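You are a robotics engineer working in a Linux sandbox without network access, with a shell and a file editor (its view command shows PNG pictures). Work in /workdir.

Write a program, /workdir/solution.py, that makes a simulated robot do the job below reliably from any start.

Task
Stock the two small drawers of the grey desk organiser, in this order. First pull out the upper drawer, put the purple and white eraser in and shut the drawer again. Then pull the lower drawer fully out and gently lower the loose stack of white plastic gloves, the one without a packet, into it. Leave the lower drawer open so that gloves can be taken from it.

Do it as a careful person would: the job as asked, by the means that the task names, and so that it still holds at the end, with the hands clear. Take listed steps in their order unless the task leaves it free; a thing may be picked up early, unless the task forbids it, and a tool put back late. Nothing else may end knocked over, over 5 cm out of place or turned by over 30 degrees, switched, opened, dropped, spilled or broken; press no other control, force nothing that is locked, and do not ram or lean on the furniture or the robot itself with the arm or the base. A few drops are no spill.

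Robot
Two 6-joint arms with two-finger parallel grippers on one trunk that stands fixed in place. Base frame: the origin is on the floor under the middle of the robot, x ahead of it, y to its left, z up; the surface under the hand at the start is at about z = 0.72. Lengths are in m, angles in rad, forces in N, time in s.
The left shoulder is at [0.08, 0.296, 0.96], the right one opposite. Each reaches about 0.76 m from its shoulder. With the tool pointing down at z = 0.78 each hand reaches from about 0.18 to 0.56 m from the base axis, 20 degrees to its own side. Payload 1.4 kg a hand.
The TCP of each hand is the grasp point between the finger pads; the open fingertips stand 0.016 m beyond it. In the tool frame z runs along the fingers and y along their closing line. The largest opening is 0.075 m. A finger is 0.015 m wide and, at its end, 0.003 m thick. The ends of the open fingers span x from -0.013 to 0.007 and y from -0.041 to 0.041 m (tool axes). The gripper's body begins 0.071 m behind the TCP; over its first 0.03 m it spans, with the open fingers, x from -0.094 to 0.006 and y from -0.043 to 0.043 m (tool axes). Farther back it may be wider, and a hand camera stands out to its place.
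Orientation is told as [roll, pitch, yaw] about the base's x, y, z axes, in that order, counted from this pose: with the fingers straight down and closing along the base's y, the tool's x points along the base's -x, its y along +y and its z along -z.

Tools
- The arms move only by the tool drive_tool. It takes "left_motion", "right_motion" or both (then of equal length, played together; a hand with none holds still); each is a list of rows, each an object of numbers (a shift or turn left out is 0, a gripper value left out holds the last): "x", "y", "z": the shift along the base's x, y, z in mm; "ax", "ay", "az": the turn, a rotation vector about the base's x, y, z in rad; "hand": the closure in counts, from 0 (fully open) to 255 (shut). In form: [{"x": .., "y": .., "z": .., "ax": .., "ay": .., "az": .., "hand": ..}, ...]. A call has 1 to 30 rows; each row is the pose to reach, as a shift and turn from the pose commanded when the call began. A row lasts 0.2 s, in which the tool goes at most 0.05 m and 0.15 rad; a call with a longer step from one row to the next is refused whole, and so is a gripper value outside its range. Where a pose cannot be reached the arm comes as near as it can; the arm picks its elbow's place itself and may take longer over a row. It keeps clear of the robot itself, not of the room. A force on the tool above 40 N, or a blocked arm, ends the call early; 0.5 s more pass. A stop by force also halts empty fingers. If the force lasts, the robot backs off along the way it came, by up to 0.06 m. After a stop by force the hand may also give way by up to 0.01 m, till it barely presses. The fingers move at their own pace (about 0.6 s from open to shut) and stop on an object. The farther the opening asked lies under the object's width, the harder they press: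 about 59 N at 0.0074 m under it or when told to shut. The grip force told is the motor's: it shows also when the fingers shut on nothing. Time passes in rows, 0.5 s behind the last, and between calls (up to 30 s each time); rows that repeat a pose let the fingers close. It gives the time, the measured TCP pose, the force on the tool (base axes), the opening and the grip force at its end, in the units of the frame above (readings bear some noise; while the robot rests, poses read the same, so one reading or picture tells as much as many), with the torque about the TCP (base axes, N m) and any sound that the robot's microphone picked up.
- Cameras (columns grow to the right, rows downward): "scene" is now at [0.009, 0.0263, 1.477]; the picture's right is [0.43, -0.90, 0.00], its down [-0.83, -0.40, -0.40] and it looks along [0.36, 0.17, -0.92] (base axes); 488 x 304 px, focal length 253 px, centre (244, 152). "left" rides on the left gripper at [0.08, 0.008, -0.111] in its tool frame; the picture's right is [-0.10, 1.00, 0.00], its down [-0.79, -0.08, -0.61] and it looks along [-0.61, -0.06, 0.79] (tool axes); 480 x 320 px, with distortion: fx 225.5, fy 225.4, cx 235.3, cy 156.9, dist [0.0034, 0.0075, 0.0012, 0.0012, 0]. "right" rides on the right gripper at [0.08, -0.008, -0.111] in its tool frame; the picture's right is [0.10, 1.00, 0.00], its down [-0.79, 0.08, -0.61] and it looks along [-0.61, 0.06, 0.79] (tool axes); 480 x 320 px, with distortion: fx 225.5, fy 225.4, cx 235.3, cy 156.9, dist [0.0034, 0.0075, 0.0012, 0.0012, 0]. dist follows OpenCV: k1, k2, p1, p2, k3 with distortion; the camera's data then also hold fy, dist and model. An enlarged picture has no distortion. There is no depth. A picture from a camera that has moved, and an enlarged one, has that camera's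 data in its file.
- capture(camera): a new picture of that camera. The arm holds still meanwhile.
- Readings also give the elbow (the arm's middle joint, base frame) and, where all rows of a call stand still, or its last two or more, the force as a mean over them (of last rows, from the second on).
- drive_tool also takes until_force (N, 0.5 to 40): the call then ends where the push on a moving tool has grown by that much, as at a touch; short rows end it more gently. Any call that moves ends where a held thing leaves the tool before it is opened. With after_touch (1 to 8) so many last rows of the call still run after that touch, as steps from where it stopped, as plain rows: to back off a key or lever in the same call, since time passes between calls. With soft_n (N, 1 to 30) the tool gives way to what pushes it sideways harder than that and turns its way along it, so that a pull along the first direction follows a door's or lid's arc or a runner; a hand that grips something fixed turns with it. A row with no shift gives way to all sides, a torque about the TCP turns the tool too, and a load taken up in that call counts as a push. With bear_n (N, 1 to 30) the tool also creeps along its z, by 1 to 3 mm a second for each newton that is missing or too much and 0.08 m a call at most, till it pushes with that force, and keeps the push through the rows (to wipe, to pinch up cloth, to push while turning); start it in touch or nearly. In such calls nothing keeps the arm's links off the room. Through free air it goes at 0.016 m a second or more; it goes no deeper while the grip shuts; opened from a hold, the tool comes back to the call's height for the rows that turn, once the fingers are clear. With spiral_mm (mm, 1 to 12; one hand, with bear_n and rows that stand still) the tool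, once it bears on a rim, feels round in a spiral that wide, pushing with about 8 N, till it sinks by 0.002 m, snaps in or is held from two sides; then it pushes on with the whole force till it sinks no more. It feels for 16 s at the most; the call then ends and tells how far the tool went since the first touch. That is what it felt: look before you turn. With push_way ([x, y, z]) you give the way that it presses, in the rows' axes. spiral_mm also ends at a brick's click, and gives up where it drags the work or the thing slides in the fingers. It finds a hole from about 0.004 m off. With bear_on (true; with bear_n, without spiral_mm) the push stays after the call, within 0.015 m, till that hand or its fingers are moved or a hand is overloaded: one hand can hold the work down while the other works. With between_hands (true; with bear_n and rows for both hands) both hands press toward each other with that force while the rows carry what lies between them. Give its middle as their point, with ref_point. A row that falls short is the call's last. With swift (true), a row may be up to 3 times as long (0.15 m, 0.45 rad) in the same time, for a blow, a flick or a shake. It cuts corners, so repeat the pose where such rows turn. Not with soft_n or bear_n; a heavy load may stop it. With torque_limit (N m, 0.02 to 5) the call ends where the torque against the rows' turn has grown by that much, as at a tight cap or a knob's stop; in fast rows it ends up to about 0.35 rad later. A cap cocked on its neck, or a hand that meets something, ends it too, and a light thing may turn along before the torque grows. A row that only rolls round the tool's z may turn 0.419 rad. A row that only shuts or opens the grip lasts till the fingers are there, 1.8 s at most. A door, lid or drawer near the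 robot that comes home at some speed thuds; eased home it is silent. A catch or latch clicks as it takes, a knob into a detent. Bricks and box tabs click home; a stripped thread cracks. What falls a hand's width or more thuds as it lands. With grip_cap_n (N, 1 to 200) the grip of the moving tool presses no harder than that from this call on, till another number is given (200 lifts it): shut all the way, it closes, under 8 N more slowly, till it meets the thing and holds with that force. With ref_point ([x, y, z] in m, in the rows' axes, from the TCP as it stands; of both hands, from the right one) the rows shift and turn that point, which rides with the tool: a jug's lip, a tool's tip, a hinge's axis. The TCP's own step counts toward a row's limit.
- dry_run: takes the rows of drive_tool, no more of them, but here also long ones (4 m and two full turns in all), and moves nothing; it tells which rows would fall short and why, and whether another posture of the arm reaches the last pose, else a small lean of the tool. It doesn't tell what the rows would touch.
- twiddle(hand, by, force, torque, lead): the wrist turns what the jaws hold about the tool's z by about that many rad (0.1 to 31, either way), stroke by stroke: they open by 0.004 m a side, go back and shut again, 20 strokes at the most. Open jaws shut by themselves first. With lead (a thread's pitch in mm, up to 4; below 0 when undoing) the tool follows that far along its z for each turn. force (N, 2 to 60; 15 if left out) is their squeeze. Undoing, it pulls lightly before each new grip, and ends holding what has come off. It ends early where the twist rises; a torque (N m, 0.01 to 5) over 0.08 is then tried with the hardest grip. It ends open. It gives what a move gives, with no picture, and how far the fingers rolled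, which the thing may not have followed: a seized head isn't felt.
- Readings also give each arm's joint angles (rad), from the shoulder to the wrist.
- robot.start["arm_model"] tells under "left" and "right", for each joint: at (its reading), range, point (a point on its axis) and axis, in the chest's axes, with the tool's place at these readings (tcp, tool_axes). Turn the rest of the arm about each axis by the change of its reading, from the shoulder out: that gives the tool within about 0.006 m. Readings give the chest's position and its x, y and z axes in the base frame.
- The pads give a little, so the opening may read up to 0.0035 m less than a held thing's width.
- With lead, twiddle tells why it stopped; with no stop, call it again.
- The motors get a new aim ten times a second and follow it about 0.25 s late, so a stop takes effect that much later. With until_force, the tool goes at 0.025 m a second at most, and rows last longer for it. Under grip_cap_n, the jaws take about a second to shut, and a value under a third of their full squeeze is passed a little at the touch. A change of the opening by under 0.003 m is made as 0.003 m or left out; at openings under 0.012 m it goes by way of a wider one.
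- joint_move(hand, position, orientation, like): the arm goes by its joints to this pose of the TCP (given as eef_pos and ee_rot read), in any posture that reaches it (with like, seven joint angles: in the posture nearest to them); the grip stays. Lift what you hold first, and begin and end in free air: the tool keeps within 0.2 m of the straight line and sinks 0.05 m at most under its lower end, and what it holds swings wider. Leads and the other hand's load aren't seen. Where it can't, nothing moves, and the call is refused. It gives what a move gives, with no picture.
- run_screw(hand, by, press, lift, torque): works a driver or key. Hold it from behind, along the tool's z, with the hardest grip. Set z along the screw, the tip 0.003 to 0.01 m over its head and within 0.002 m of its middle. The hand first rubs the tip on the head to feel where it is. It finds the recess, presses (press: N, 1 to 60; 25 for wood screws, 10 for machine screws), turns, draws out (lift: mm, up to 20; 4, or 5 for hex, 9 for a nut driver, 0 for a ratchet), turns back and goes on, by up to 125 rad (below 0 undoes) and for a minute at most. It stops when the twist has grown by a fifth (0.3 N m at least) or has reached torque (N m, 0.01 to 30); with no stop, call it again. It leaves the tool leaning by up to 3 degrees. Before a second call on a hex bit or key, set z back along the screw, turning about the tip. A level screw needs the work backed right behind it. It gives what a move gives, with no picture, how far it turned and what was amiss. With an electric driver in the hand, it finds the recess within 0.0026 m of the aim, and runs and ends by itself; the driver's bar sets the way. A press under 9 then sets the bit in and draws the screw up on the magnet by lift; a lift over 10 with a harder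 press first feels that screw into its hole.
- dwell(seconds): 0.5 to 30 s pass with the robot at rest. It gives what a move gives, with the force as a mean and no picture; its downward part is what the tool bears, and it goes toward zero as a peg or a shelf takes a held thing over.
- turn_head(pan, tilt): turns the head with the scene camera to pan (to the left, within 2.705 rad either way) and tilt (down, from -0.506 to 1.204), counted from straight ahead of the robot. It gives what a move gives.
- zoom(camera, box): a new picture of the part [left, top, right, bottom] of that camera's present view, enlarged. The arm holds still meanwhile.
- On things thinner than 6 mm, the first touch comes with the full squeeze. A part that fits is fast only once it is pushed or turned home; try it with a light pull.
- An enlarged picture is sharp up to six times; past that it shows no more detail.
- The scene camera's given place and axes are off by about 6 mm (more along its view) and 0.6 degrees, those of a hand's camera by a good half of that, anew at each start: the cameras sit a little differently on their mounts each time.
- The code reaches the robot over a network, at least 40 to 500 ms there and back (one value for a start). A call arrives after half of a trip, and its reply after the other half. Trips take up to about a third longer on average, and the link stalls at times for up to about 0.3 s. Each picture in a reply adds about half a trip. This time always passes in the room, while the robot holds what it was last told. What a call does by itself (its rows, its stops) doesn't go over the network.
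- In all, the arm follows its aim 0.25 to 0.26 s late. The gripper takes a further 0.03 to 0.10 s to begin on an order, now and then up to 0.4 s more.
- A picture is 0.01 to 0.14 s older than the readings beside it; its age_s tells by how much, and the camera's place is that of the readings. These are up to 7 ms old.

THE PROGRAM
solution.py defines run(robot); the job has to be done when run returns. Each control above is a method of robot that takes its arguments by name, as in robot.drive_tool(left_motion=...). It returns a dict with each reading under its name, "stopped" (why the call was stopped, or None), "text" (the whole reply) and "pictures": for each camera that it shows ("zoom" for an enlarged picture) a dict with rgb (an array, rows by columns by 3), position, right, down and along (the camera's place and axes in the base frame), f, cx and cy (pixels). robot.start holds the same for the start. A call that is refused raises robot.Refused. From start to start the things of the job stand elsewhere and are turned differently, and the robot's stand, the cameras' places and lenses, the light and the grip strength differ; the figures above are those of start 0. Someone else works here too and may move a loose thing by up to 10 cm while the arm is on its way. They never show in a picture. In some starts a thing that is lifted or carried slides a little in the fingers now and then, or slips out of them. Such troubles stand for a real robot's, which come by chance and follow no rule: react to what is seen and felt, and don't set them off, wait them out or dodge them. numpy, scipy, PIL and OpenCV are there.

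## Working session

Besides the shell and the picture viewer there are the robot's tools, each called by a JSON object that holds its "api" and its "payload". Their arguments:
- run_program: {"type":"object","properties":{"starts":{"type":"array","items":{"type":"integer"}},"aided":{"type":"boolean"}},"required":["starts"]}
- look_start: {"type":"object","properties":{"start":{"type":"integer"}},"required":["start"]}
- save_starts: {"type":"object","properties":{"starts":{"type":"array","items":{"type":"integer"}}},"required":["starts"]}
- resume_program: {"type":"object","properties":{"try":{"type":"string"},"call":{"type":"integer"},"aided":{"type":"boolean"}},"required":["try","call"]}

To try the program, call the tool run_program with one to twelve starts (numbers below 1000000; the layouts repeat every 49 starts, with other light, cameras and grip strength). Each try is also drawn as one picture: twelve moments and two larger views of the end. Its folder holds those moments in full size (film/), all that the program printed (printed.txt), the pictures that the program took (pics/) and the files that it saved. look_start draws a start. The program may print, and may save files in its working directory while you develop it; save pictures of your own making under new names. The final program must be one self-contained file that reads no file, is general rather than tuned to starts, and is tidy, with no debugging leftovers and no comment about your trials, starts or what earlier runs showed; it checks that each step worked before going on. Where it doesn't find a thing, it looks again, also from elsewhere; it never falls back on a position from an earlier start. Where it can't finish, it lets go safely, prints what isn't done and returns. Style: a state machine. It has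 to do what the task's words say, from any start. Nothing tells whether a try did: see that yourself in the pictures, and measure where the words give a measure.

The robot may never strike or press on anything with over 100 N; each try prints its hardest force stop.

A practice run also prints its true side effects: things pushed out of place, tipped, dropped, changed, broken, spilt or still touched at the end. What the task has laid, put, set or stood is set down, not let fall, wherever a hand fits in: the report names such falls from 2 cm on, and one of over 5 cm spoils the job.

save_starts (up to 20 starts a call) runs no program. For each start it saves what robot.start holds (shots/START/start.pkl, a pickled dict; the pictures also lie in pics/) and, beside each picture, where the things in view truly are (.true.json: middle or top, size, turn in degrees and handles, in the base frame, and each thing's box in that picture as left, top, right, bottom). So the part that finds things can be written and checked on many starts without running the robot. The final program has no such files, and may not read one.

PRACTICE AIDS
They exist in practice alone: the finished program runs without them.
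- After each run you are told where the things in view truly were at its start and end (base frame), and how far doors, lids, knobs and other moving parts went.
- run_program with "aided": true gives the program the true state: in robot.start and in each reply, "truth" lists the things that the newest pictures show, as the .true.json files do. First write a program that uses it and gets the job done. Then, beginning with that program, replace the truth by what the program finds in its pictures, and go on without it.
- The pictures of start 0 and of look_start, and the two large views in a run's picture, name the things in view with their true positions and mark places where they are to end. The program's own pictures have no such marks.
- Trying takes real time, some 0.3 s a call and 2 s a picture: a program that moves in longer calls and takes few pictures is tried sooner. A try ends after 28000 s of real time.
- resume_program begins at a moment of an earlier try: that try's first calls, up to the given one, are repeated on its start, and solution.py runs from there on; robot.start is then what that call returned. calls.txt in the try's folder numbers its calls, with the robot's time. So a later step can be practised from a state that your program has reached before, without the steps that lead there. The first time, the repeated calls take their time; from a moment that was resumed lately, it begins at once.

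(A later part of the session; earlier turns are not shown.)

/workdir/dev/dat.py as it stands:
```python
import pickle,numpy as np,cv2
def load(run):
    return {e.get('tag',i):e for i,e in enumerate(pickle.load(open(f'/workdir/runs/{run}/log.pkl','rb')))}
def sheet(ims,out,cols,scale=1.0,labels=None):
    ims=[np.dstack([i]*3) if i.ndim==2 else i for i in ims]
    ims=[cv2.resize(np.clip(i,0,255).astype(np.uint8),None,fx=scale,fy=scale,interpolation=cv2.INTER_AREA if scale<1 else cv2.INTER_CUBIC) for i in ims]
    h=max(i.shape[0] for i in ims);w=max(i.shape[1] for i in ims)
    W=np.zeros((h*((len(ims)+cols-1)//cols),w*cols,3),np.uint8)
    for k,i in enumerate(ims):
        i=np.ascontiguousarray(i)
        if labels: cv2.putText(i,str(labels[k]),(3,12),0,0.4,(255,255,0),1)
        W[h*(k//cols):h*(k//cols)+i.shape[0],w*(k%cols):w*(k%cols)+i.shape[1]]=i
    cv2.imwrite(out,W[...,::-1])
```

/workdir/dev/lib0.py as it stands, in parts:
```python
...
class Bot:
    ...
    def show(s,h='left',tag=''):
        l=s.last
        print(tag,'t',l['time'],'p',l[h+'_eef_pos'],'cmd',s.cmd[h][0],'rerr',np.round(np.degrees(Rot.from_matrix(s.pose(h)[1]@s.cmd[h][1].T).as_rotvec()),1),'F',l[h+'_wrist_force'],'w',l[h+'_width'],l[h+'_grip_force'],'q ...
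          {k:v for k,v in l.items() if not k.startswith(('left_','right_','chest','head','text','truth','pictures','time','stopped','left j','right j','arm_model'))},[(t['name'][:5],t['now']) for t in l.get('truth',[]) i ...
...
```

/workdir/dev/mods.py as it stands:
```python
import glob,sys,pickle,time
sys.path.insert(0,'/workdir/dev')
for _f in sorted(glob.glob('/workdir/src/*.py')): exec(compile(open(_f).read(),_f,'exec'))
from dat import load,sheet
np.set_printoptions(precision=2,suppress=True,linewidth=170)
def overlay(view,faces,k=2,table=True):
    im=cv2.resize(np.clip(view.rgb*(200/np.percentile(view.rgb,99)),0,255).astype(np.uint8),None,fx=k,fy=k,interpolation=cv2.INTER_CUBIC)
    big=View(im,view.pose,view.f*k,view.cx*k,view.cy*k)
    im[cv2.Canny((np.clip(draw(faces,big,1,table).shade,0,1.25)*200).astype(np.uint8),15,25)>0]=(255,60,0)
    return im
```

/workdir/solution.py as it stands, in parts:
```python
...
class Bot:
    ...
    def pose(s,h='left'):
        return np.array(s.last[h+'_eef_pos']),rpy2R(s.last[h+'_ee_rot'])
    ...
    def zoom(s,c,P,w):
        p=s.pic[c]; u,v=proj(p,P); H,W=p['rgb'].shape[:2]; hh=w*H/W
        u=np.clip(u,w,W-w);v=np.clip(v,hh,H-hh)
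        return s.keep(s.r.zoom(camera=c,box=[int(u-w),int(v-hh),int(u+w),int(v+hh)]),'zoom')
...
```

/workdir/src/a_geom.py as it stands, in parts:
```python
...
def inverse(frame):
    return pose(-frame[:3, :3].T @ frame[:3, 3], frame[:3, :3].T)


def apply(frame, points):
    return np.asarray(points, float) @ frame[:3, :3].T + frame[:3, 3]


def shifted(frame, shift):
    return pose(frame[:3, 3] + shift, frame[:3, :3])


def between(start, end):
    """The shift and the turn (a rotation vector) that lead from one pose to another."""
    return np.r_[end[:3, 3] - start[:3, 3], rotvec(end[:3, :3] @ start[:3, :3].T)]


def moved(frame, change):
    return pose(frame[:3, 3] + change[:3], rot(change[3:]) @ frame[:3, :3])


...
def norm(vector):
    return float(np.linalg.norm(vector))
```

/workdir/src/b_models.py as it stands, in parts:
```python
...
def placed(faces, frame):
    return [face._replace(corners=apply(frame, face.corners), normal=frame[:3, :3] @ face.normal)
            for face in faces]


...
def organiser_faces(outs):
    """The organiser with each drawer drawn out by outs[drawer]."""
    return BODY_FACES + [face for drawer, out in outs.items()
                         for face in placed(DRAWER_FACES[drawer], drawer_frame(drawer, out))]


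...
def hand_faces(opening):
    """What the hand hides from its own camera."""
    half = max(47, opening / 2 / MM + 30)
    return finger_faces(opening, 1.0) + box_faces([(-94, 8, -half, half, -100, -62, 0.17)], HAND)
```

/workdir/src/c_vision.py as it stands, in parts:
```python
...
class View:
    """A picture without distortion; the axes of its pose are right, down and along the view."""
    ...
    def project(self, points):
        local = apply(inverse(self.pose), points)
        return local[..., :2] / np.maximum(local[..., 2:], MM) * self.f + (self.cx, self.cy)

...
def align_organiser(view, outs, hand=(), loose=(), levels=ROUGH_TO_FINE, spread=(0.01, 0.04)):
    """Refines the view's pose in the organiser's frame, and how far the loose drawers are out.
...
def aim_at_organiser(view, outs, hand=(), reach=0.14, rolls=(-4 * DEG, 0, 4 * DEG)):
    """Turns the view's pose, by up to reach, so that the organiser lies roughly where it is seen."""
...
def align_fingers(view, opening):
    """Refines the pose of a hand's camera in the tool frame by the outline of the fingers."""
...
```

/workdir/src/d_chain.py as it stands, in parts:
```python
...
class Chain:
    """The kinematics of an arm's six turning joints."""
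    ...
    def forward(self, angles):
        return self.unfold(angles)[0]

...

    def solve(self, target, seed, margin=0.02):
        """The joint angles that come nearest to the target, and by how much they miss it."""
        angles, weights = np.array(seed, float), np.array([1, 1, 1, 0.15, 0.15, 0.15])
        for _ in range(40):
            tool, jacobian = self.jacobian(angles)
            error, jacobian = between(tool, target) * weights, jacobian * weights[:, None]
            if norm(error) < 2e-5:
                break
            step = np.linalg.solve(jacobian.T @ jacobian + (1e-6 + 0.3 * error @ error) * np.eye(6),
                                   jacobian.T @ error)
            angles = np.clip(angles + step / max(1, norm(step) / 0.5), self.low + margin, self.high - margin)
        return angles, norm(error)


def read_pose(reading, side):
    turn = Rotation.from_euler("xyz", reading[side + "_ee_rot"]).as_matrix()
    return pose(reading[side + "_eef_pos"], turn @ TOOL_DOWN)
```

View /workdir/runs/008_start0/film.png

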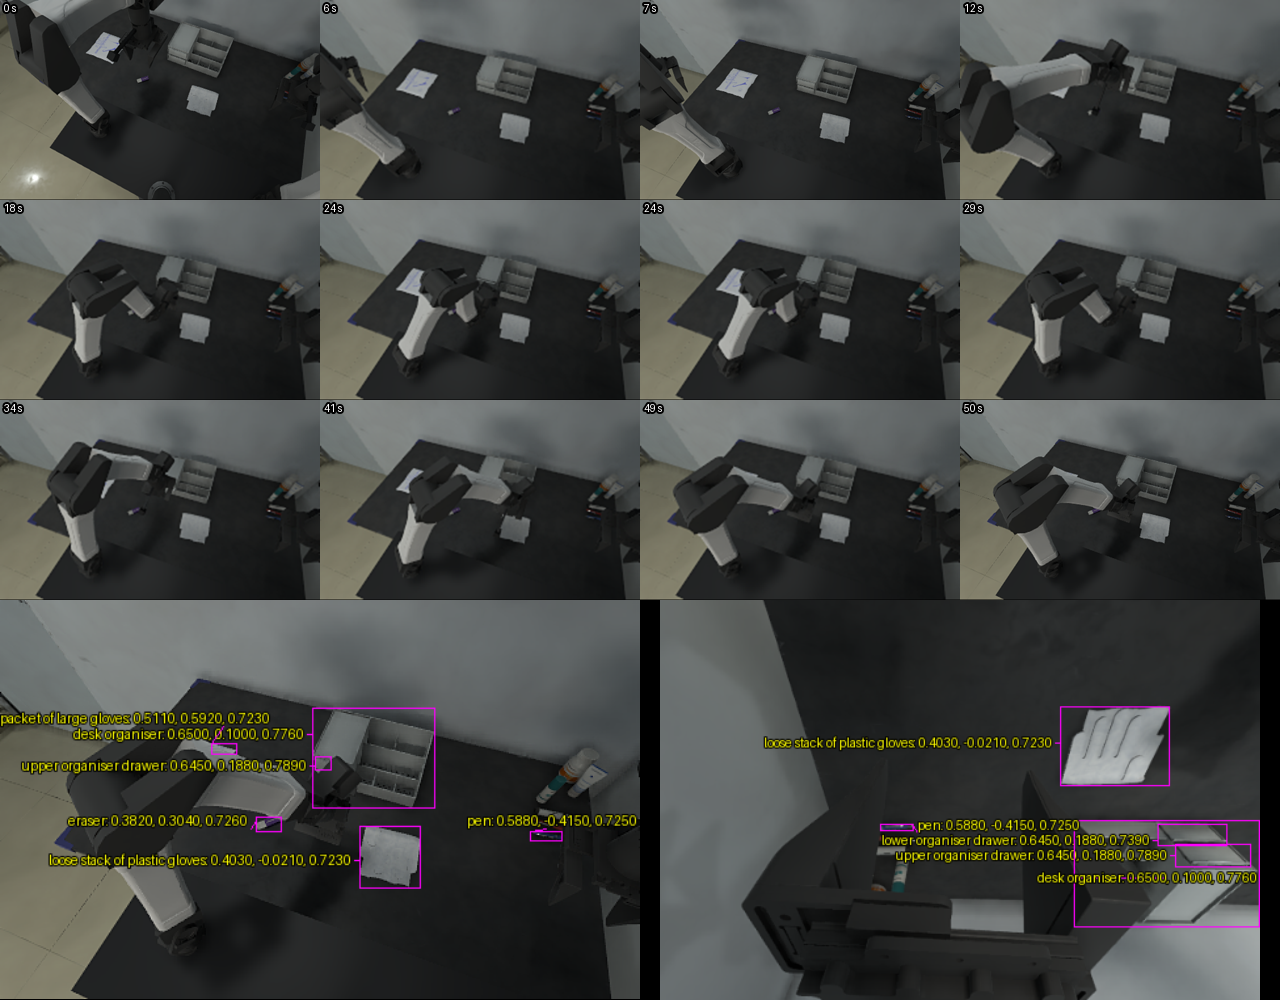

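```bash
cd /workdir && cat > /tmp/a.py <<'E'
import sys; sys.path.insert(0,'/workdir/dev')
from mods import *
L=load('008_start0')
tags=['survey_z','over_z','U50_z','U20','U20_z','L20_z']
sheet([np.clip(L[t]['pic']['rgb']*1.5,0,255) for t in tags],'/workdir/tmp/a.png',3,1.0,tags)
for t in tags: print(t,L[t]['pic']['rgb'].shape,L[t]['pic']['f'])
E
python3 /tmp/a.py
```

```text
survey_z (304, 488, 3) 440.7
over_z (320, 480, 3) 450.9
U50_z (320, 480, 3) 450.9
U20 (320, 480, 3) 226.2
U20_z (320, 480, 3) 360.9
L20_z (320, 480, 3) 360.9
```

View /workdir/tmp/a.png

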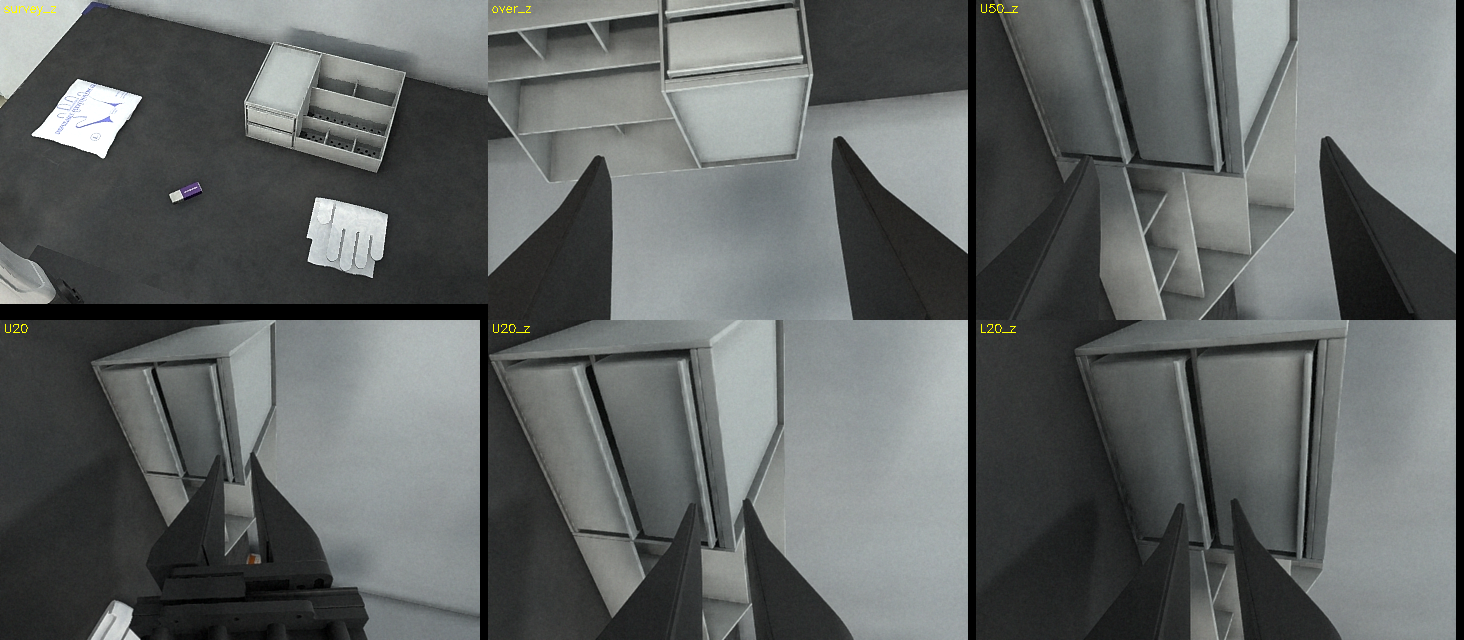

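```bash
cd /workdir && python3 - <<'E'
s=open('src/d_chain.py').read()
s=s.replace('''    def solve(self, target, seed, margin=0.02):
        """The joint angles that come nearest to the target, and by how much they miss it."""
        angles, weights = np.array(seed, float), np.array([1, 1, 1, 0.15, 0.15, 0.15])
        for _ in range(40):
            tool, jacobian = self.jacobian(angles)
''','''    def solve(self, target, seed, bend=0.0, margin=0.02):
        """The joint readings that come nearest to the target, and by how much they miss it."""
        angles, weights = np.array(seed, float), np.array([1, 1, 1, 0.15, 0.15, 0.15])
        for _ in range(40):
            tool, jacobian = self.jacobian(angles + bend)
''')
s+='''class Arm:
    """Moves a hand to true poses, in spite of the play and the bending of its joints."""

    PLAY = np.array([4, 10, 7.5, 7, 6, 6]) * 1e-3

    def __init__(self, robot, side):
        start = robot.start
        self.robot, self.side = robot, side
        self.chain = Chain(start["arm_model"][side], pose(start["chest position"]))
        self.bend = np.zeros(6)     # true joint angles less the read ones
        self.lead = np.zeros(6)     # commanded joint angles less the read ones
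        self.note(start)
        self.mount = inverse(read_pose(start, side)) @ View.of(start["pictures"][side]).pose
        self.eye = self.mount       # the camera in the tool frame: as told, and as measured

    def note(self, reading):
        self.opening = reading[self.side + "_width"]
        self.force = np.array(reading[self.side + "_wrist_force"])
        seed = np.array(reading[self.side + "_joint angles"])[self.chain.joints]
        self.angles = self.chain.solve(read_pose(reading, self.side), seed, margin=-1)[0]
        self.reading = reading

    @property
    def tool(self):
        return self.chain.forward(self.angles + self.bend)

    def correct(self, tool):
        """Takes it as known that the tool is truly at this pose."""
        self.bend = self.chain.solve(tool, self.angles + self.bend, margin=-1)[0] - self.angles

    def look(self, box=(0, 0, 480, 320)):
        view = View.of(self.robot.zoom(camera=self.side, box=list(box))["pictures"]["zoom"])
        angles = self.chain.solve(view.pose @ inverse(self.mount), self.angles, margin=-1)[0]
        self.lead = np.clip(self.lead + self.angles - angles, -self.PLAY, self.PLAY)
        self.angles = angles
        return view.at(self.tool @ self.eye)

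    def send(self, changes, opening=None, **options):
        """One call of the drive; tells why it was stopped, if it was."""
        rows = [dict(zip(("x", "y", "z", "ax", "ay", "az"), map(float, np.r_[change[:3] / MM, change[3:]])))
                for change in changes]
        if opening is not None:
            rows[0]["hand"] = int(round(255 * np.clip(1 - opening / MAX_OPENING, 0, 1)))
        self.note(self.robot.drive_tool(**{self.side + "_motion": rows}, **options))
        return self.reading["stopped"]

    def grip(self, opening, force=None):
        self.send([np.zeros(6)] * 2, opening, **({"grip_cap_n": force} if force else {}))
        return self.opening

    def follow(self, targets, opening=None, **options):
        """Leads the tool through the poses, one a row, each joint driven ahead by its play."""
        for first in range(0, len(targets), 30):
            angles, lead, changes = self.angles, self.lead, []
            origin = self.chain.forward(angles + lead)
            for target in targets[first:first + 30]:
                wanted = self.chain.solve(target, angles, self.bend)[0]
                angles, lead = wanted, np.clip(lead + 6 * (wanted - angles), -self.PLAY, self.PLAY)
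                changes.append(between(origin, self.chain.forward(angles + lead)))
            stopped = self.send(changes, opening, **options)
            self.lead = np.clip(angles + lead - self.angles, -self.PLAY, self.PLAY)
            if stopped:
                return stopped
        return None

    def line(self, start, end, step):
        """Poses on a straight line; the tool turns the way its joints allow, and eases in."""
        first = self.chain.solve(start, self.angles, self.bend)[0]
        last = self.chain.solve(end, first, self.bend)[0]
        shift = end[:3, 3] - start[:3, 3]
        count = int(max(norm(shift) / step, norm(last - first) / 0.07)) + 1
        shares = np.r_[np.arange(1, count), count - 0.4, count - 0.1, count] / count
        if norm(between(start, end)[3:]) < 0.3:
            return [moved(start, between(start, end) * share) for share in shares]
        return [pose(start[:3, 3] + shift * share,
                     self.chain.forward(first + (last - first) * share + self.bend)[:3, :3]) for share in shares]

    def go(self, *targets, step=30 * MM, within=None, opening=None, **options):
        """Moves straight from pose to pose, and corrects till it is within that of the last."""
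        corners = [self.tool, *targets]
        stopped = self.follow([row for start, end in zip(corners, corners[1:])
                               for row in self.line(start, end, step)], opening, **options)
        for _ in range(4 if within else 0):
            if stopped or self.distance_to(targets[-1]) < within:
                break
            stopped = self.follow([targets[-1]] * 2)
        return stopped

    def distance_to(self, target):
        return norm(apply(target, TIP) - apply(self.tool, TIP))


'''
open('src/d_chain.py','w').write(s)
E
git init -q . 2>/dev/null; mv src/d_chain.py src/d_arm.py
cat > dev/rec.py <<'E'
import pickle as _pickle, traceback as _tb
np.set_printoptions(precision=1, suppress=True, linewidth=200)
class Recorder:
    def __init__(s, robot):
        s._r=robot; s.start=robot.start; s.Refused=robot.Refused; s.log=[]; s.last=robot.start; s.n=0; s.truth=robot.start.get('truth'); s.label=''
    def __getattr__(s, name):
        f=getattr(s._r,name)
        def call(**kw):
            r=f(**kw); s.n+=1
            if r.get('truth'): s.truth=r['truth']
            if 'left_eef_pos' in r: s.last=r
            for k,p in (r.get('pictures') or {}).items():
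                s.log.append(dict(tag='%d%s'%(s.n,s.label),pic=p,camera=kw.get('camera'),state={a:b for a,b in s.last.items() if a not in('pictures','truth','arm_model')},truth=r.get('truth')))
            extra={k:v for k,v in r.items() if not k.startswith(('left_','right_','chest','head','text','truth','pictures','time','stopped'))}
            if (extra or r.get('stopped')) and name!='dry_run': print('  call',s.n,name,r.get('stopped'),str(extra)[:200])
            return r
        return call
    def thing(s,name):
        for t in s.truth or []:
            if t['name'].startswith(name): return t
    def save(s):
        _pickle.dump(s.log,open('log.pkl','wb')); _pickle.dump(dict(s.start),open('start.pkl','wb'))
def run(robot):
    rec=Recorder(robot)
    try: main(rec)
    except Exception: print(_tb.format_exc()[-900:])
    finally: rec.save()
E
cat > dev/build.sh <<'E'
#!/bin/bash
# build.sh [tail files...]
cd /workdir; cat src/*.py "$@" > solution.py; python3 -c "import ast;ast.parse(open('solution.py').read())" && wc -l solution.py
E
chmod +x dev/build.sh
cat > dev/x1.py <<'E'
def tip_pose(point, axes): return pose(np.asarray(point,float)-axes@TIP, axes)
def lip_axes(pitch): return rot(Y*(pitch-90*DEG))@rot(-Z*90*DEG)@TOOL_DOWN
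class X1:
    def __init__(s,robot):
        s.r=robot; s.arm=Arm(robot,'left'); s.right=Arm(robot,'right')
        u=robot.thing('upper'); s.O=pose(np.array(u['centre'])+[-0.087+u['now'],0,-0.069]); s.outs={UPPER:u['now'],LOWER:robot.thing('lower org')['now']}
    def tip(s): return apply(inverse(s.O)@s.arm.tool,TIP)/MM
    def say(s,t):
        u=s.r.thing('upper'); l=s.r.thing('lower org')
        print(s.r.n,t,'tip',s.tip(),'F',s.arm.force,'w %.1f'%(s.arm.opening/MM),'true',u and (u['now'],u['centre'],u['axis'][1]),l and l['now'])
    def fix(s,box,aim=False,loose=(),eye=False):
        a=s.arm; v=a.look(box)
        if eye:
            f=align_fingers(v.at(a.eye),a.opening); a.eye=f.camera; v=v.at(a.tool@a.eye)
        hand=placed(hand_faces(a.opening),inverse(a.eye)); v=v.at(inverse(s.O)@v.pose)
        if aim: v=v.at(aim_at_organiser(v,s.outs,hand)[1])
        f=align_organiser(v,s.outs,hand,loose); before=s.tip()
        s.r.log[-1].update(fit=f._asdict(),eye=a.eye,guess=v.pose)
        if f.score>0.4: a.correct(s.O@f.camera@inverse(a.eye)); s.outs=f.outs
        s.say('fix %.2f %s outs %s'%(f.score,s.tip()-before,np.array(list(f.outs.values()))/MM))
    def over(s):
        s.right.go(pose((0.27,-0.28,1.01),TOOL_DOWN),step=0.04)
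        s.arm.go(s.O@pose((-0.154,0,0.23),rot(-Y*35*DEG)@TOOL_DOWN),step=0.04,opening=0.075)
        s.fix((120,60,360,220),True,eye=True)
    def pinch(s,drawer,pitch=25*DEG,opening=14*MM):
        a=s.arm; R=lip_axes(pitch); z=LIP_Z+DRAWER_RISE[drawer]-0.7*MM; box=(90,20,390,220)
        at=lambda x,dz=0:s.O@tip_pose((x,0,z+dz),R)
        a.go(at(-0.06,0.03),at(-0.04),opening=opening); s.say('at40'); s.fix(box,True)
        a.go(at(-0.015),step=0.01,within=1.2*MM); s.say('at15'); s.fix(box)
        a.go(at(-0.012),step=0.01,within=1.0*MM); s.say('at12')
        x=-0.7*MM-opening/2*np.sin(pitch)
        a.go(at(x+1.5*MM),step=0.003); s.say('face %.1f'%(x/MM)); s.fix(box)
        a.grip(0,20); s.say('grip'); s.fix(box)
        return at
def main(robot):
    x=X1(robot); x.over(); a=x.arm
    at=x.pinch(UPPER,28*DEG); box=(90,20,390,220)
    for d in (0.02,0.06,0.12):
        t=x.tip()[0]; a.go(shifted(a.tool,-X*(d-x.outs[UPPER])),step=0.008); x.outs[UPPER]+=(t-x.tip()[0])*MM; x.fix(box,loose=(UPPER,))
    a.grip(0.02); a.go(shifted(a.tool,(-0.02,0,0.005))); x.fix(box,loose=(UPPER,))
E
dev/build.sh dev/rec.py dev/x1.py
```

```text
624 solution.py
```

{"api": "run_program", "payload": {"starts": [0], "aided": true}}

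```text
start 0: the program ran to its end; ended at 55 s after 26 calls; force stops 0; side effects: none; picture: runs/009_start0/film.png
truly, at the start (base frame, m): upper organiser drawer middle [0.645, 0.188, 0.789], slid to 0.0 (shut 0.0, open 0.145); eraser middle [0.382, 0.304, 0.726], turned 136.0 degrees; lower organiser drawer middle [0.645, 0.188, 0.739], slid to 0.0 (shut 0.0, open 0.145); loose stack of plastic gloves middle [0.403, -0.021, 0.723], its own corners [[0.336, -0.078, 0.722], [0.469, -0.08, 0.723], [0.459, 0.059, 0.723], [0.328, 0.039, 0.722]], 100% lying open; lower drawer top [0.646, 0.188, 0.728], turned -90.0 degrees; pen middle [0.588, -0.415, 0.725], turned -84.0 degrees; pen middle [0.618, -0.41, 0.725], turned -94.0 degrees; marker pen middle [0.653, -0.42, 0.729], turned -87.0 degrees; glue stick middle [0.7, -0.372, 0.768], turned -70.0 degrees; antiseptic tube middle [0.75, -0.455, 0.776], turned -120.0 degrees; lid middle [0.81, -0.445, 0.81], turned -130.0 degrees
truly, at the end (base frame, m): upper organiser drawer middle [0.527, 0.187, 0.789], slid to 0.1193 (shut 0.0, open 0.145); eraser middle [0.382, 0.304, 0.726], turned 136.0 degrees; upper drawer top [0.528, 0.187, 0.778], turned -90.0 degrees; lower organiser drawer middle [0.646, 0.187, 0.739], slid to 0.0 (shut 0.0, open 0.145); loose stack of plastic gloves middle [0.403, -0.021, 0.723], its own corners [[0.336, -0.078, 0.722], [0.469, -0.08, 0.723], [0.459, 0.059, 0.723], [0.328, 0.039, 0.722]], 100% lying open; desk organiser middle [0.651, 0.099, 0.776], turned -90.0 degrees; packet of large gloves middle [0.511, 0.592, 0.723], its own corners [[0.397, 0.5, 0.721], [0.513, 0.505, 0.72], [0.513, 0.68, 0.72], [0.399, 0.684, 0.726]], 75% lying open; pen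 middle [0.588, -0.415, 0.725], turned -84.0 degrees
truly, parts that move: upper organiser drawer slides from 0 (shut) to 145 (open) mm: 0 at the start, 0 to 119.3 on the way, 119.3 at the end; lower organiser drawer slides from 0 (shut) to 145 (open) mm: 0 at the start, 0 to 0 on the way, 0 at the end
ints allow a turn about the tool's z of": [0.698, -3.491]}
  call 12 drive_tool None {"left joints allow a turn about the tool's z of": [0.698, -3.491]}
  call 13 drive_tool None {"left joints allow a turn about the tool's z of": [0.698, -3.491]}
13 at12 tip [-12.5   0.7  99.4] F [ 2.8 -0.1 -2.7] w 13.9 true (0.0, [0.645, 0.188, 0.789], 0.0) 0.0
  call 14 drive_tool None {"left joints allow a turn about the tool's z of": [0.698, -3.491]}
14 face -4.0 tip [-4.3  2.2 97.2] F [-3.8  0.4  2.4] w 13.6 true (0.0, [0.647, 0.188, 0.789], 0.01) 0.0
  call 15 zoom None {'1.60 times; it has an f, cx and cy of its own': ''}
15 fix 0.66 [-2.9 -1.  -0.3] outs [0. 0.] tip [-6.3  0.7 97.5] F [-3.8  0.4  2.4] w 13.6 true (0.0, [0.647, 0.188, 0.789], 0.01) 0.0
  call 16 drive_tool None {"left joints allow a turn about the tool's z of": [0.698, -3.491]}
16 grip tip [-3.6  0.3 99.7] F [-1.9  0.2  0.5] w 3.4 true (-0.0, [0.649, 0.188, 0.789], 0.01) -0.0
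  call 17 zoom None {'1.60 times; it has an f, cx and cy of its own': ''}
17 fix 0.71 [-1.3  0.2 -0. ] outs [0. 0.] tip [ -4.   -0.2 100.4] F [-1.9  0.2  0.5] w 3.4 true (-0.0, [0.649, 0.188, 0.789], 0.01) 0.0
  call 18 drive_tool None {"left joints allow a turn about the tool's z of": [0.698, -3.491]}
  call 19 zoom None {'1.60 times; it has an f, cx and cy of its own': ''}
19 fix 0.71 [ 1.   0.7 -0.7] outs [17.8  0. ] tip [-22.   -0.3 100.4] F [ 3.  -0.9 -2.3] w 3.4 true (0.0178, [0.631, 0.188, 0.789], 0.01) 0.0
  call 20 drive_tool None {"left joints allow a turn about the tool's z of": [0.698, -3.316]}
  call 21 zoom None {'1.60 times; it has an f, cx and cy of its own': ''}
21 fix 0.65 [ 0.5 -2.8 -0. ] outs [60.4  0. ] tip [-65.   -1.  100.5] F [ 2.6  0.5 -2.6] w 3.1 true (0.0607, [0.588, 0.189, 0.789], 0.01) 0.0
  call 22 drive_tool None {"left joints allow a turn about the tool's z of": [0.873, -3.316]}
  call 23 zoom None {'1.60 times; it has an f, cx and cy of its own': ''}
23 fix 0.66 [ 1.2 -1.3 -0.8] outs [119.4   0. ] tip [-124.2   -1.1  100.5] F [ 1.8 -0.5 -2.6] w 3.4 true (0.1193, [0.527, 0.187, 0.789], 0.0) 0.0
  call 24 drive_tool None {"left joints allow a turn about the tool's z of": [0.873, -3.316]}
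  call 25 drive_tool None {"left joints allow a turn about the tool's z of": [0.873, -3.316]}
  call 26 zoom None {'1.60 times; it has an f, cx and cy of its own': ''}
26 fix 0.64 [ 0.5 -1.6 -0.1] outs [118.9   0. ] tip [-144.4   -4.3  107.6] F [ 2.3  0.1 -3.1] w 20.1 true (0.1193, [0.527, 0.187, 0.789], 0.0) 0.0
```

```bash
cd /workdir && python3 - <<'E'
s=open('dev/rec.py').read()
s=s.replace("if not k.startswith(('left_','right_','chest','head','text','truth','pictures','time','stopped'))}","if not k.startswith(('left_','right_','chest','head','text','truth','pictures','time','stopped','left joints allow','right joints allow')) and 'has an f' not in k}")
open('dev/rec.py','w').write(s)
E
grep -v 'call ' runs/009_start0/printed.txt | head -8
cat > dev/show.py <<'E'
# show.py run [tags or index range] : sheet of logged pictures with fitted overlay
import sys; sys.path.insert(0,'/workdir/dev')
from mods import *
import argparse
p=argparse.ArgumentParser(); p.add_argument('run'); p.add_argument('-i',default=':'); p.add_argument('-c',type=int,default=3); p.add_argument('-s',type=float,default=1.0); p.add_argument('-o',action='store_true'); a=p.parse_args()
L=pickle.load(open(f'/workdir/runs/{a.run}/log.pkl','rb'))
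L=eval(f'L[{a.i}]') if ':' in a.i else [L[int(i)] for i in a.i.split(',')]
ims=[]
for e in L:
    v=View.of(e['pic'])
    if a.o and 'fit' in e: ims.append(overlay(v.at(e['fit']['camera']),organiser_faces(e['fit']['outs']),1))
    else: ims.append(np.clip(v.rgb*(230/np.percentile(v.rgb,99.5)),0,255))
sheet(ims,'/workdir/tmp/a.png',a.c,a.s,[e['tag'] for e in L])
E
python3 dev/show.py 009_start0
```

```text
3 fix 0.60 [-4.5 -3.4  7.4] outs [0. 0.] tip [-148.6   -3.7  226.1] F [ 2.1 -0.2  2.5] w 75.0 true (0.0, [0.645, 0.188, 0.789], 0.0) 0.0
5 at40 tip [-39.5  -0.3  99.5] F [-3.2  1.1  4.2] w 13.9 true (0.0, [0.645, 0.188, 0.789], 0.0) 0.0
6 fix 0.71 [-3.8  3.7 -6.5] outs [0. 0.] tip [-42.5   2.8  93.7] F [-3.2  1.1  4.2] w 13.9 true (0.0, [0.645, 0.188, 0.789], 0.0) 0.0
7 at15 tip [-14.7  -0.1  98.5] F [-2.9  0.4  0.3] w 13.9 true (0.0, [0.645, 0.188, 0.789], 0.0) 0.0
8 fix 0.67 [-0.3  1.3  0.9] outs [0. 0.] tip [-14.3   0.5  99.8] F [-2.9  0.4  0.3] w 13.9 true (0.0, [0.645, 0.188, 0.789], 0.0) 0.0
13 at12 tip [-12.5   0.7  99.4] F [ 2.8 -0.1 -2.7] w 13.9 true (0.0, [0.645, 0.188, 0.789], 0.0) 0.0
14 face -4.0 tip [-4.3  2.2 97.2] F [-3.8  0.4  2.4] w 13.6 true (0.0, [0.647, 0.188, 0.789], 0.01) 0.0
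15 fix 0.66 [-2.9 -1.  -0.3] outs [0. 0.] tip [-6.3  0.7 97.5] F [-3.8  0.4  2.4] w 13.6 true (0.0, [0.647, 0.188, 0.789], 0.01) 0.0
```

View /workdir/tmp/a.png

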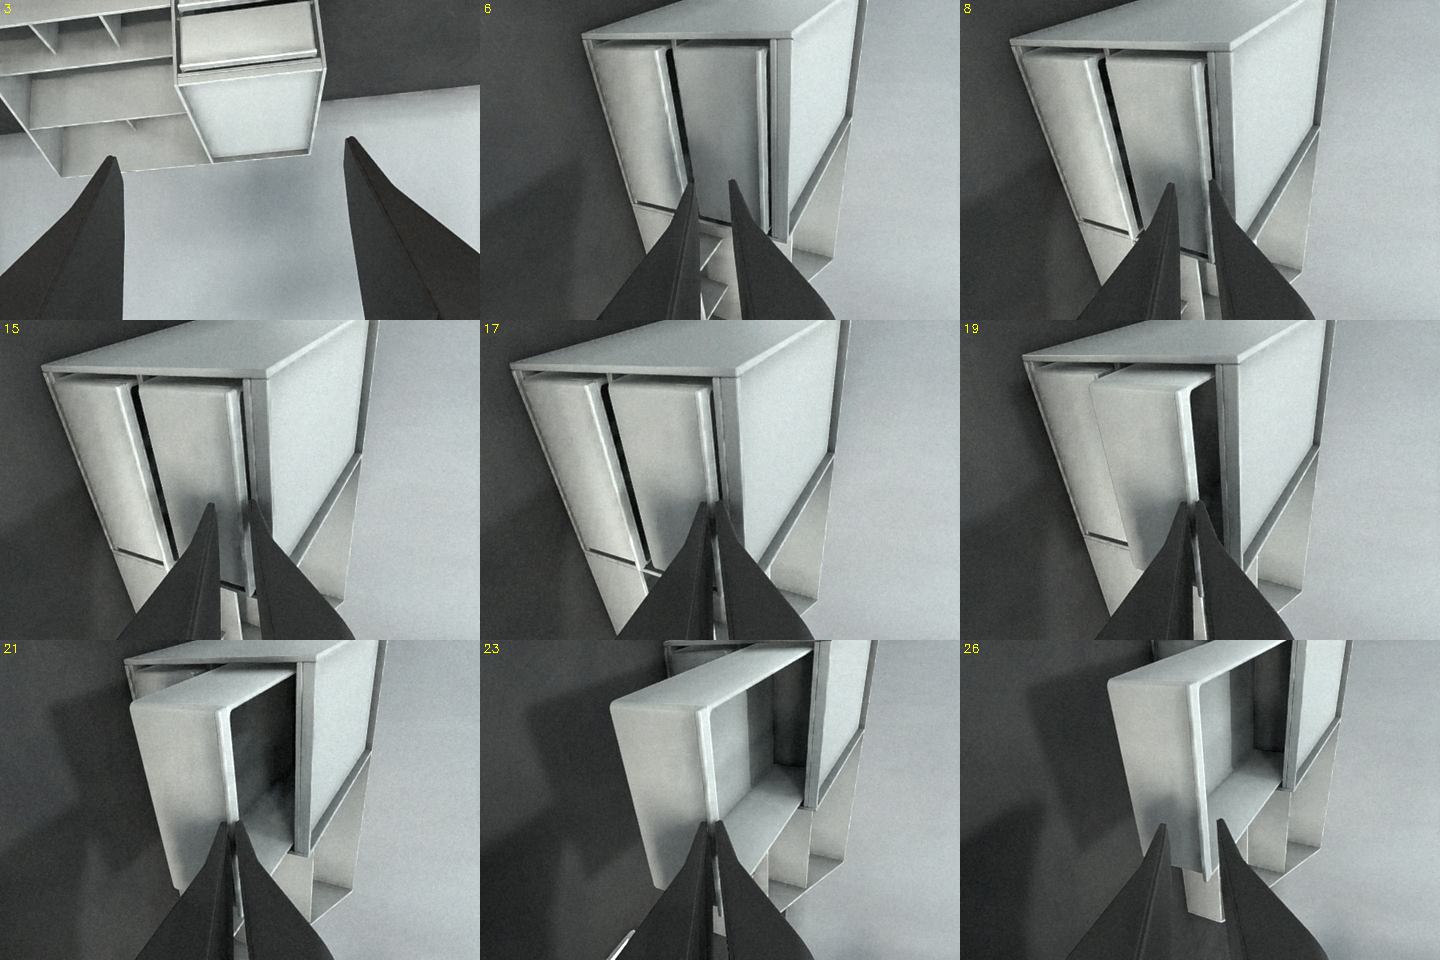

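```bash
cd /workdir && python3 - <<'E'
s=open('dev/x1.py').read()
s=s[:s.index('def main')]
s=s.replace('''        a.go(at(-0.015),step=0.01,within=1.2*MM); s.say('at15'); s.fix(box)
        a.go(at(-0.012),step=0.01,within=1.0*MM); s.say('at12')
''','''        a.go(at(-0.022),step=0.006); s.say('at22'); s.fix(box)
        a.go(at(-0.013),step=0.003); s.say('at13')
''')
open('dev/xl.py','w').write(s)
E
cat > dev/x2.py <<'E'
def scene(r,P,w):
    if not hasattr(r,'sv') : r.sv=View.of(r.capture(camera='scene')['pictures']['scene'])
    u,v=r.sv.project(np.array(P)); h=w*304/488
    r.zoom(camera='scene',box=[int(u-w),int(v-h),int(u+w),int(v+h)])
    g=r.thing('loose'); print('   gloves',g and {k:g[k] for k in g if k not in('name','box','corners')})
def main(robot):
    x=X1(robot); robot.turn_head(pan=0.1,tilt=1.0); x.over(); a=x.arm
    at=x.pinch(LOWER,30*DEG); box=(90,20,390,220)
    for d in (0.07,0.148):
        t=x.tip()[0]; a.go(shifted(a.tool,-X*(d-x.outs[LOWER])),step=0.008); x.outs[LOWER]+=(t-x.tip()[0])*MM; x.fix(box,loose=(LOWER,))
    a.grip(0.014); a.go(shifted(a.tool,(-0.02,0,0.008)),step=0.01); x.fix(box,loose=(LOWER,))
    R=rot(-Y*25*DEG)@TOOL_DOWN
    D=apply(x.O,(-0.072,0,0))
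    a.go(shifted(a.tool,(0,0,0.06)),tip_pose(D+Z*0.12,R),opening=0.05); x.fix((0,0,480,320),True,(LOWER,))
    G=np.array(robot.thing('loose')['centre']); G[2]=0.72
    a.go(tip_pose(G+Z*0.10,R)); a.look()
    a.go(tip_pose(G+Z*0.025,R)); a.look(); x.say('above')
    a.send([np.zeros(6)]*14,bear_n=5); x.say('bear'); a.look(); scene(robot,G,50)
    a.send([np.zeros(6)]*6,0.0,bear_n=5,grip_cap_n=30); x.say('pinched'); a.look(); scene(robot,G,50)
    a.go(tip_pose(G+Z*0.04,R),step=0.01); scene(robot,G,50)
    a.go(tip_pose(G+Z*0.15,R),step=0.02); x.say('lifted'); a.look(); scene(robot,G+Z*0.1,50)
    a.go(tip_pose(D+Z*0.15,R),step=0.02); x.fix((0,0,480,320),True); scene(robot,D+Z*0.05,50)
    a.go(tip_pose(D+Z*0.08,R),step=0.01); a.look(); scene(robot,D+Z*0.05,50)
    a.go(tip_pose(D+Z*0.025,R),step=0.01); a.look(); scene(robot,D+Z*0.05,50)
    a.grip(0.03); a.go(tip_pose(D+Z*0.13,R),step=0.01); a.look()
    a.go(tip_pose(D+(-0.15,0.2,0.2),R)); scene(robot,D+Z*0.03,40)
E
dev/build.sh dev/rec.py dev/xl.py dev/x2.py
```

```text
644 solution.py
```

{"api": "run_program", "payload": {"starts": [0], "aided": true}}

```text
start 0: the program ran to its end; ended at 76 s after 30 calls; force stops 0; side effects: spare gloves is still touched; picture: runs/010_start0/film.png
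truly, at the start (base frame, m): upper organiser drawer middle [0.645, 0.188, 0.789], slid to 0.0 (shut 0.0, open 0.145); eraser middle [0.382, 0.304, 0.726], turned 136.0 degrees; lower organiser drawer middle [0.645, 0.188, 0.739], slid to 0.0 (shut 0.0, open 0.145); loose stack of plastic gloves middle [0.403, -0.021, 0.723], its own corners [[0.336, -0.078, 0.722], [0.469, -0.08, 0.723], [0.459, 0.059, 0.723], [0.328, 0.039, 0.722]], 100% lying open; lower drawer top [0.646, 0.188, 0.728], turned -90.0 degrees; pen middle [0.588, -0.415, 0.725], turned -84.0 degrees; pen middle [0.618, -0.41, 0.725], turned -94.0 degrees; marker pen middle [0.653, -0.42, 0.729], turned -87.0 degrees; glue stick middle [0.7, -0.372, 0.768], turned -70.0 degrees; antiseptic tube middle [0.75, -0.455, 0.776], turned -120.0 degrees; lid middle [0.81, -0.445, 0.81], turned -130.0 degrees
truly, at the end (base frame, m): upper organiser drawer middle [0.644, 0.187, 0.789], slid to 0.0 (shut 0.0, open 0.145); eraser middle [0.382, 0.304, 0.726], turned 136.0 degrees; lower organiser drawer middle [0.499, 0.185, 0.739], slid to 0.145 (shut 0.0, open 0.145); loose stack of plastic gloves middle [0.414, -0.029, 0.723], its own corners [[0.346, -0.085, 0.722], [0.479, -0.089, 0.723], [0.471, 0.05, 0.723], [0.34, 0.032, 0.722]], 100% lying open; lower drawer top [0.5, 0.185, 0.728], turned -90.0 degrees; desk organiser middle [0.65, 0.099, 0.776], turned -90.0 degrees; pen middle [0.588, -0.415, 0.725], turned -84.0 degrees; pen middle [0.618, -0.41, 0.725], turned -94.0 degrees
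truly, parts that move: upper organiser drawer slides from 0 (shut) to 145 (open) mm: 0 at the start, 0 to 0 on the way, 0 at the end; lower organiser drawer slides from 0 (shut) to 145 (open) mm: 0 at the start, 0 to 145 on the way, 145 at the end
4 fix 0.61 [-4.9 -2.6  7.6] outs [0. 0.] tip [-149.2   -3.   225.8] F [ 2.5 -0.1  1.3] w 75.0 true (0.0, [0.645, 0.188, 0.789], 0.0) 0.0
6 at40 tip [-38.6  -1.2  49.9] F [-3.2  1.3  3.5] w 13.9 true (0.0, [0.645, 0.188, 0.789], 0.0) 0.0
7 fix 0.63 [-5.   4.1 -8.8] outs [0. 0.] tip [-43.1   2.4  41.7] F [-3.2  1.3  3.5] w 13.9 true (0.0, [0.645, 0.188, 0.789], 0.0) 0.0
8 at22 tip [-21.8  -0.7  46.5] F [-0.7 -0.2 -1.8] w 13.9 true (0.0, [0.645, 0.188, 0.789], 0.0) 0.0
9 fix 0.60 [-0.8  0.5  1. ] outs [0. 0.] tip [-21.4  -0.5  48.2] F [-0.7 -0.2 -1.8] w 13.9 true (0.0, [0.645, 0.188, 0.789], 0.0) 0.0
10 at13 tip [-11.3  -0.6  51.6] F [-3.8  0.5  2.9] w 13.9 true (0.0, [0.645, 0.188, 0.789], 0.0) 0.0
11 face -4.2 tip [-5.1  0.7 45.3] F [-4.2 -0.2  2.9] w 13.6 true (-0.0, [0.646, 0.188, 0.789], 0.0) 0.0001
12 fix 0.59 [-0.5  0.6  0.6] outs [0. 0.] tip [-4.9  0.8 46.5] F [-4.2 -0.2  2.9] w 13.6 true (-0.0, [0.646, 0.188, 0.789], 0.0) 0.0001
13 grip tip [-1.6  0.8 48.5] F [-2.3  0.   1.7] w 4.7 true (-0.0, [0.647, 0.188, 0.789], 0.0) -0.0
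14 fix 0.65 [-1.2  0.1  0.2] outs [0. 0.] tip [-2.1  0.4 49.3] F [-2.3  0.   1.7] w 4.7 true (0.0, [0.647, 0.188, 0.789], 0.0) -0.0
16 fix 0.23 [0. 0. 0.] outs [ 0.  69.7] tip [-70.2   0.9  51.4] F [ 2.7 -0.1 -3.5] w 4.3 true (0.0, [0.647, 0.188, 0.789], 0.0) 0.0665
18 fix 0.62 [ 5.5 -2.1 -4.2] outs [  0.  142.3] tip [-145.3   -0.3   49.6] F [ 2.3  0.1 -0.4] w 4.3 true (0.0, [0.644, 0.187, 0.789], -0.01) 0.145
21 fix 0.58 [-0.8 -0.9 -0.4] outs [  0. 143.] tip [-168.5   -2.5   55.7] F [ 0.8  0.1 -5.3] w 14.3 true (0.0, [0.644, 0.187, 0.789], -0.01) 0.145
24 fix 0.51 [-7.6  1.9 10.4] outs [  0.  118.4] tip [-78.7   0.2 131.8] F [-5.3  0.9 -0.5] w 50.5 true (0.0, [0.644, 0.187, 0.789], -0.01) 0.145
28 above tip [-154.4 -210.    26.5] F [0.1 1.5 1.7] w 50.5 true (0.0, [0.644, 0.187, 0.789], -0.01) 0.145
29 bear tip [-142.4 -216.1   13.9] F [-4.3  3.2  4.8] w 50.5 true (0.0, [0.644, 0.187, 0.789], -0.01) 0.145
Traceback (most recent call last):
  File "solution.py", line 582, in run
    try: main(rec)
         ~~~~^^^^^
  File "solution.py", line 636, in main
    a.send([np.zeros(6)]*14,bear_n=5); x.say('bear'); a.look(); scene(robot,G,50)
                                                                ~~~~~^^^^^^^^^^^^
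  File "solution.py", line 621, in scene
    u,v=r.sv.project(np.array(P)); h=w*304/488
        ^^^^^^^^^^^^
AttributeError: 'function' object has no attribute 'project'
```

```bash
cd /workdir; cut -c1-230 runs/010_start0/printed.txt | head -24; python3 dev/show.py 010_start0 -i 8: -c 4 -s 0.8
```

```text
4 fix 0.61 [-4.9 -2.6  7.6] outs [0. 0.] tip [-149.2   -3.   225.8] F [ 2.5 -0.1  1.3] w 75.0 true (0.0, [0.645, 0.188, 0.789], 0.0) 0.0
6 at40 tip [-38.6  -1.2  49.9] F [-3.2  1.3  3.5] w 13.9 true (0.0, [0.645, 0.188, 0.789], 0.0) 0.0
7 fix 0.63 [-5.   4.1 -8.8] outs [0. 0.] tip [-43.1   2.4  41.7] F [-3.2  1.3  3.5] w 13.9 true (0.0, [0.645, 0.188, 0.789], 0.0) 0.0
8 at22 tip [-21.8  -0.7  46.5] F [-0.7 -0.2 -1.8] w 13.9 true (0.0, [0.645, 0.188, 0.789], 0.0) 0.0
9 fix 0.60 [-0.8  0.5  1. ] outs [0. 0.] tip [-21.4  -0.5  48.2] F [-0.7 -0.2 -1.8] w 13.9 true (0.0, [0.645, 0.188, 0.789], 0.0) 0.0
10 at13 tip [-11.3  -0.6  51.6] F [-3.8  0.5  2.9] w 13.9 true (0.0, [0.645, 0.188, 0.789], 0.0) 0.0
11 face -4.2 tip [-5.1  0.7 45.3] F [-4.2 -0.2  2.9] w 13.6 true (-0.0, [0.646, 0.188, 0.789], 0.0) 0.0001
12 fix 0.59 [-0.5  0.6  0.6] outs [0. 0.] tip [-4.9  0.8 46.5] F [-4.2 -0.2  2.9] w 13.6 true (-0.0, [0.646, 0.188, 0.789], 0.0) 0.0001
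13 grip tip [-1.6  0.8 48.5] F [-2.3  0.   1.7] w 4.7 true (-0.0, [0.647, 0.188, 0.789], 0.0) -0.0
14 fix 0.65 [-1.2  0.1  0.2] outs [0. 0.] tip [-2.1  0.4 49.3] F [-2.3  0.   1.7] w 4.7 true (0.0, [0.647, 0.188, 0.789], 0.0) -0.0
16 fix 0.23 [0. 0. 0.] outs [ 0.  69.7] tip [-70.2   0.9  51.4] F [ 2.7 -0.1 -3.5] w 4.3 true (0.0, [0.647, 0.188, 0.789], 0.0) 0.0665
18 fix 0.62 [ 5.5 -2.1 -4.2] outs [  0.  142.3] tip [-145.3   -0.3   49.6] F [ 2.3  0.1 -0.4] w 4.3 true (0.0, [0.644, 0.187, 0.789], -0.01) 0.145
21 fix 0.58 [-0.8 -0.9 -0.4] outs [  0. 143.] tip [-168.5   -2.5   55.7] F [ 0.8  0.1 -5.3] w 14.3 true (0.0, [0.644, 0.187, 0.789], -0.01) 0.145
24 fix 0.51 [-7.6  1.9 10.4] outs [  0.  118.4] tip [-78.7   0.2 131.8] F [-5.3  0.9 -0.5] w 50.5 true (0.0, [0.644, 0.187, 0.789], -0.01) 0.145
28 above tip [-154.4 -210.    26.5] F [0.1 1.5 1.7] w 50.5 true (0.0, [0.644, 0.187, 0.789], -0.01) 0.145
29 bear tip [-142.4 -216.1   13.9] F [-4.3  3.2  4.8] w 50.5 true (0.0, [0.644, 0.187, 0.789], -0.01) 0.145
Traceback (most recent call last):
  File "solution.py", line 582, in run
    try: main(rec)
         ~~~~^^^^^
  File "solution.py", line 636, in main
    a.send([np.zeros(6)]*14,bear_n=5); x.say('bear'); a.look(); scene(robot,G,50)
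                                                                ~~~~~^^^^^^^^^^^^
  File "solution.py", line 621, in scene
```

View /workdir/tmp/a.png

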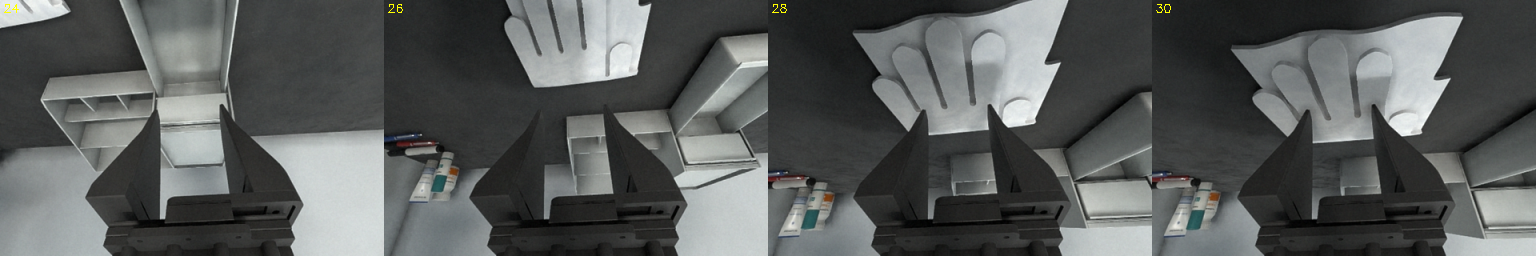

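```bash
cd /workdir && python3 - <<'E'
s=open('dev/rec.py').read()
s=s.replace("s.label=''","s.label=''; s.calls=[]; s.sv=None")
s=s.replace("            if r.get('truth')","            s.calls.append((name,kw,{a:b for a,b in r.items() if a not in('pictures','truth','text')}))\n            if r.get('truth')")
s=s.replace("_pickle.dump(dict(s.start)","_pickle.dump(s.calls,open('calls.pkl','wb')); _pickle.dump(dict(s.start)")
open('dev/rec.py','w').write(s)
s=open('dev/x2.py').read()
s=s.replace("if not hasattr(r,'sv') :","if r.sv is None:").replace("bear_n=5","bear_n=4,push_way=[0,0,-1]").replace("x.fix((0,0,480,320),True,(LOWER,))","x.fix((0,0,480,320),True)")
open('dev/x2.py','w').write(s)
E
dev/build.sh dev/rec.py dev/xl.py dev/x2.py
```

```text
645 solution.py
```

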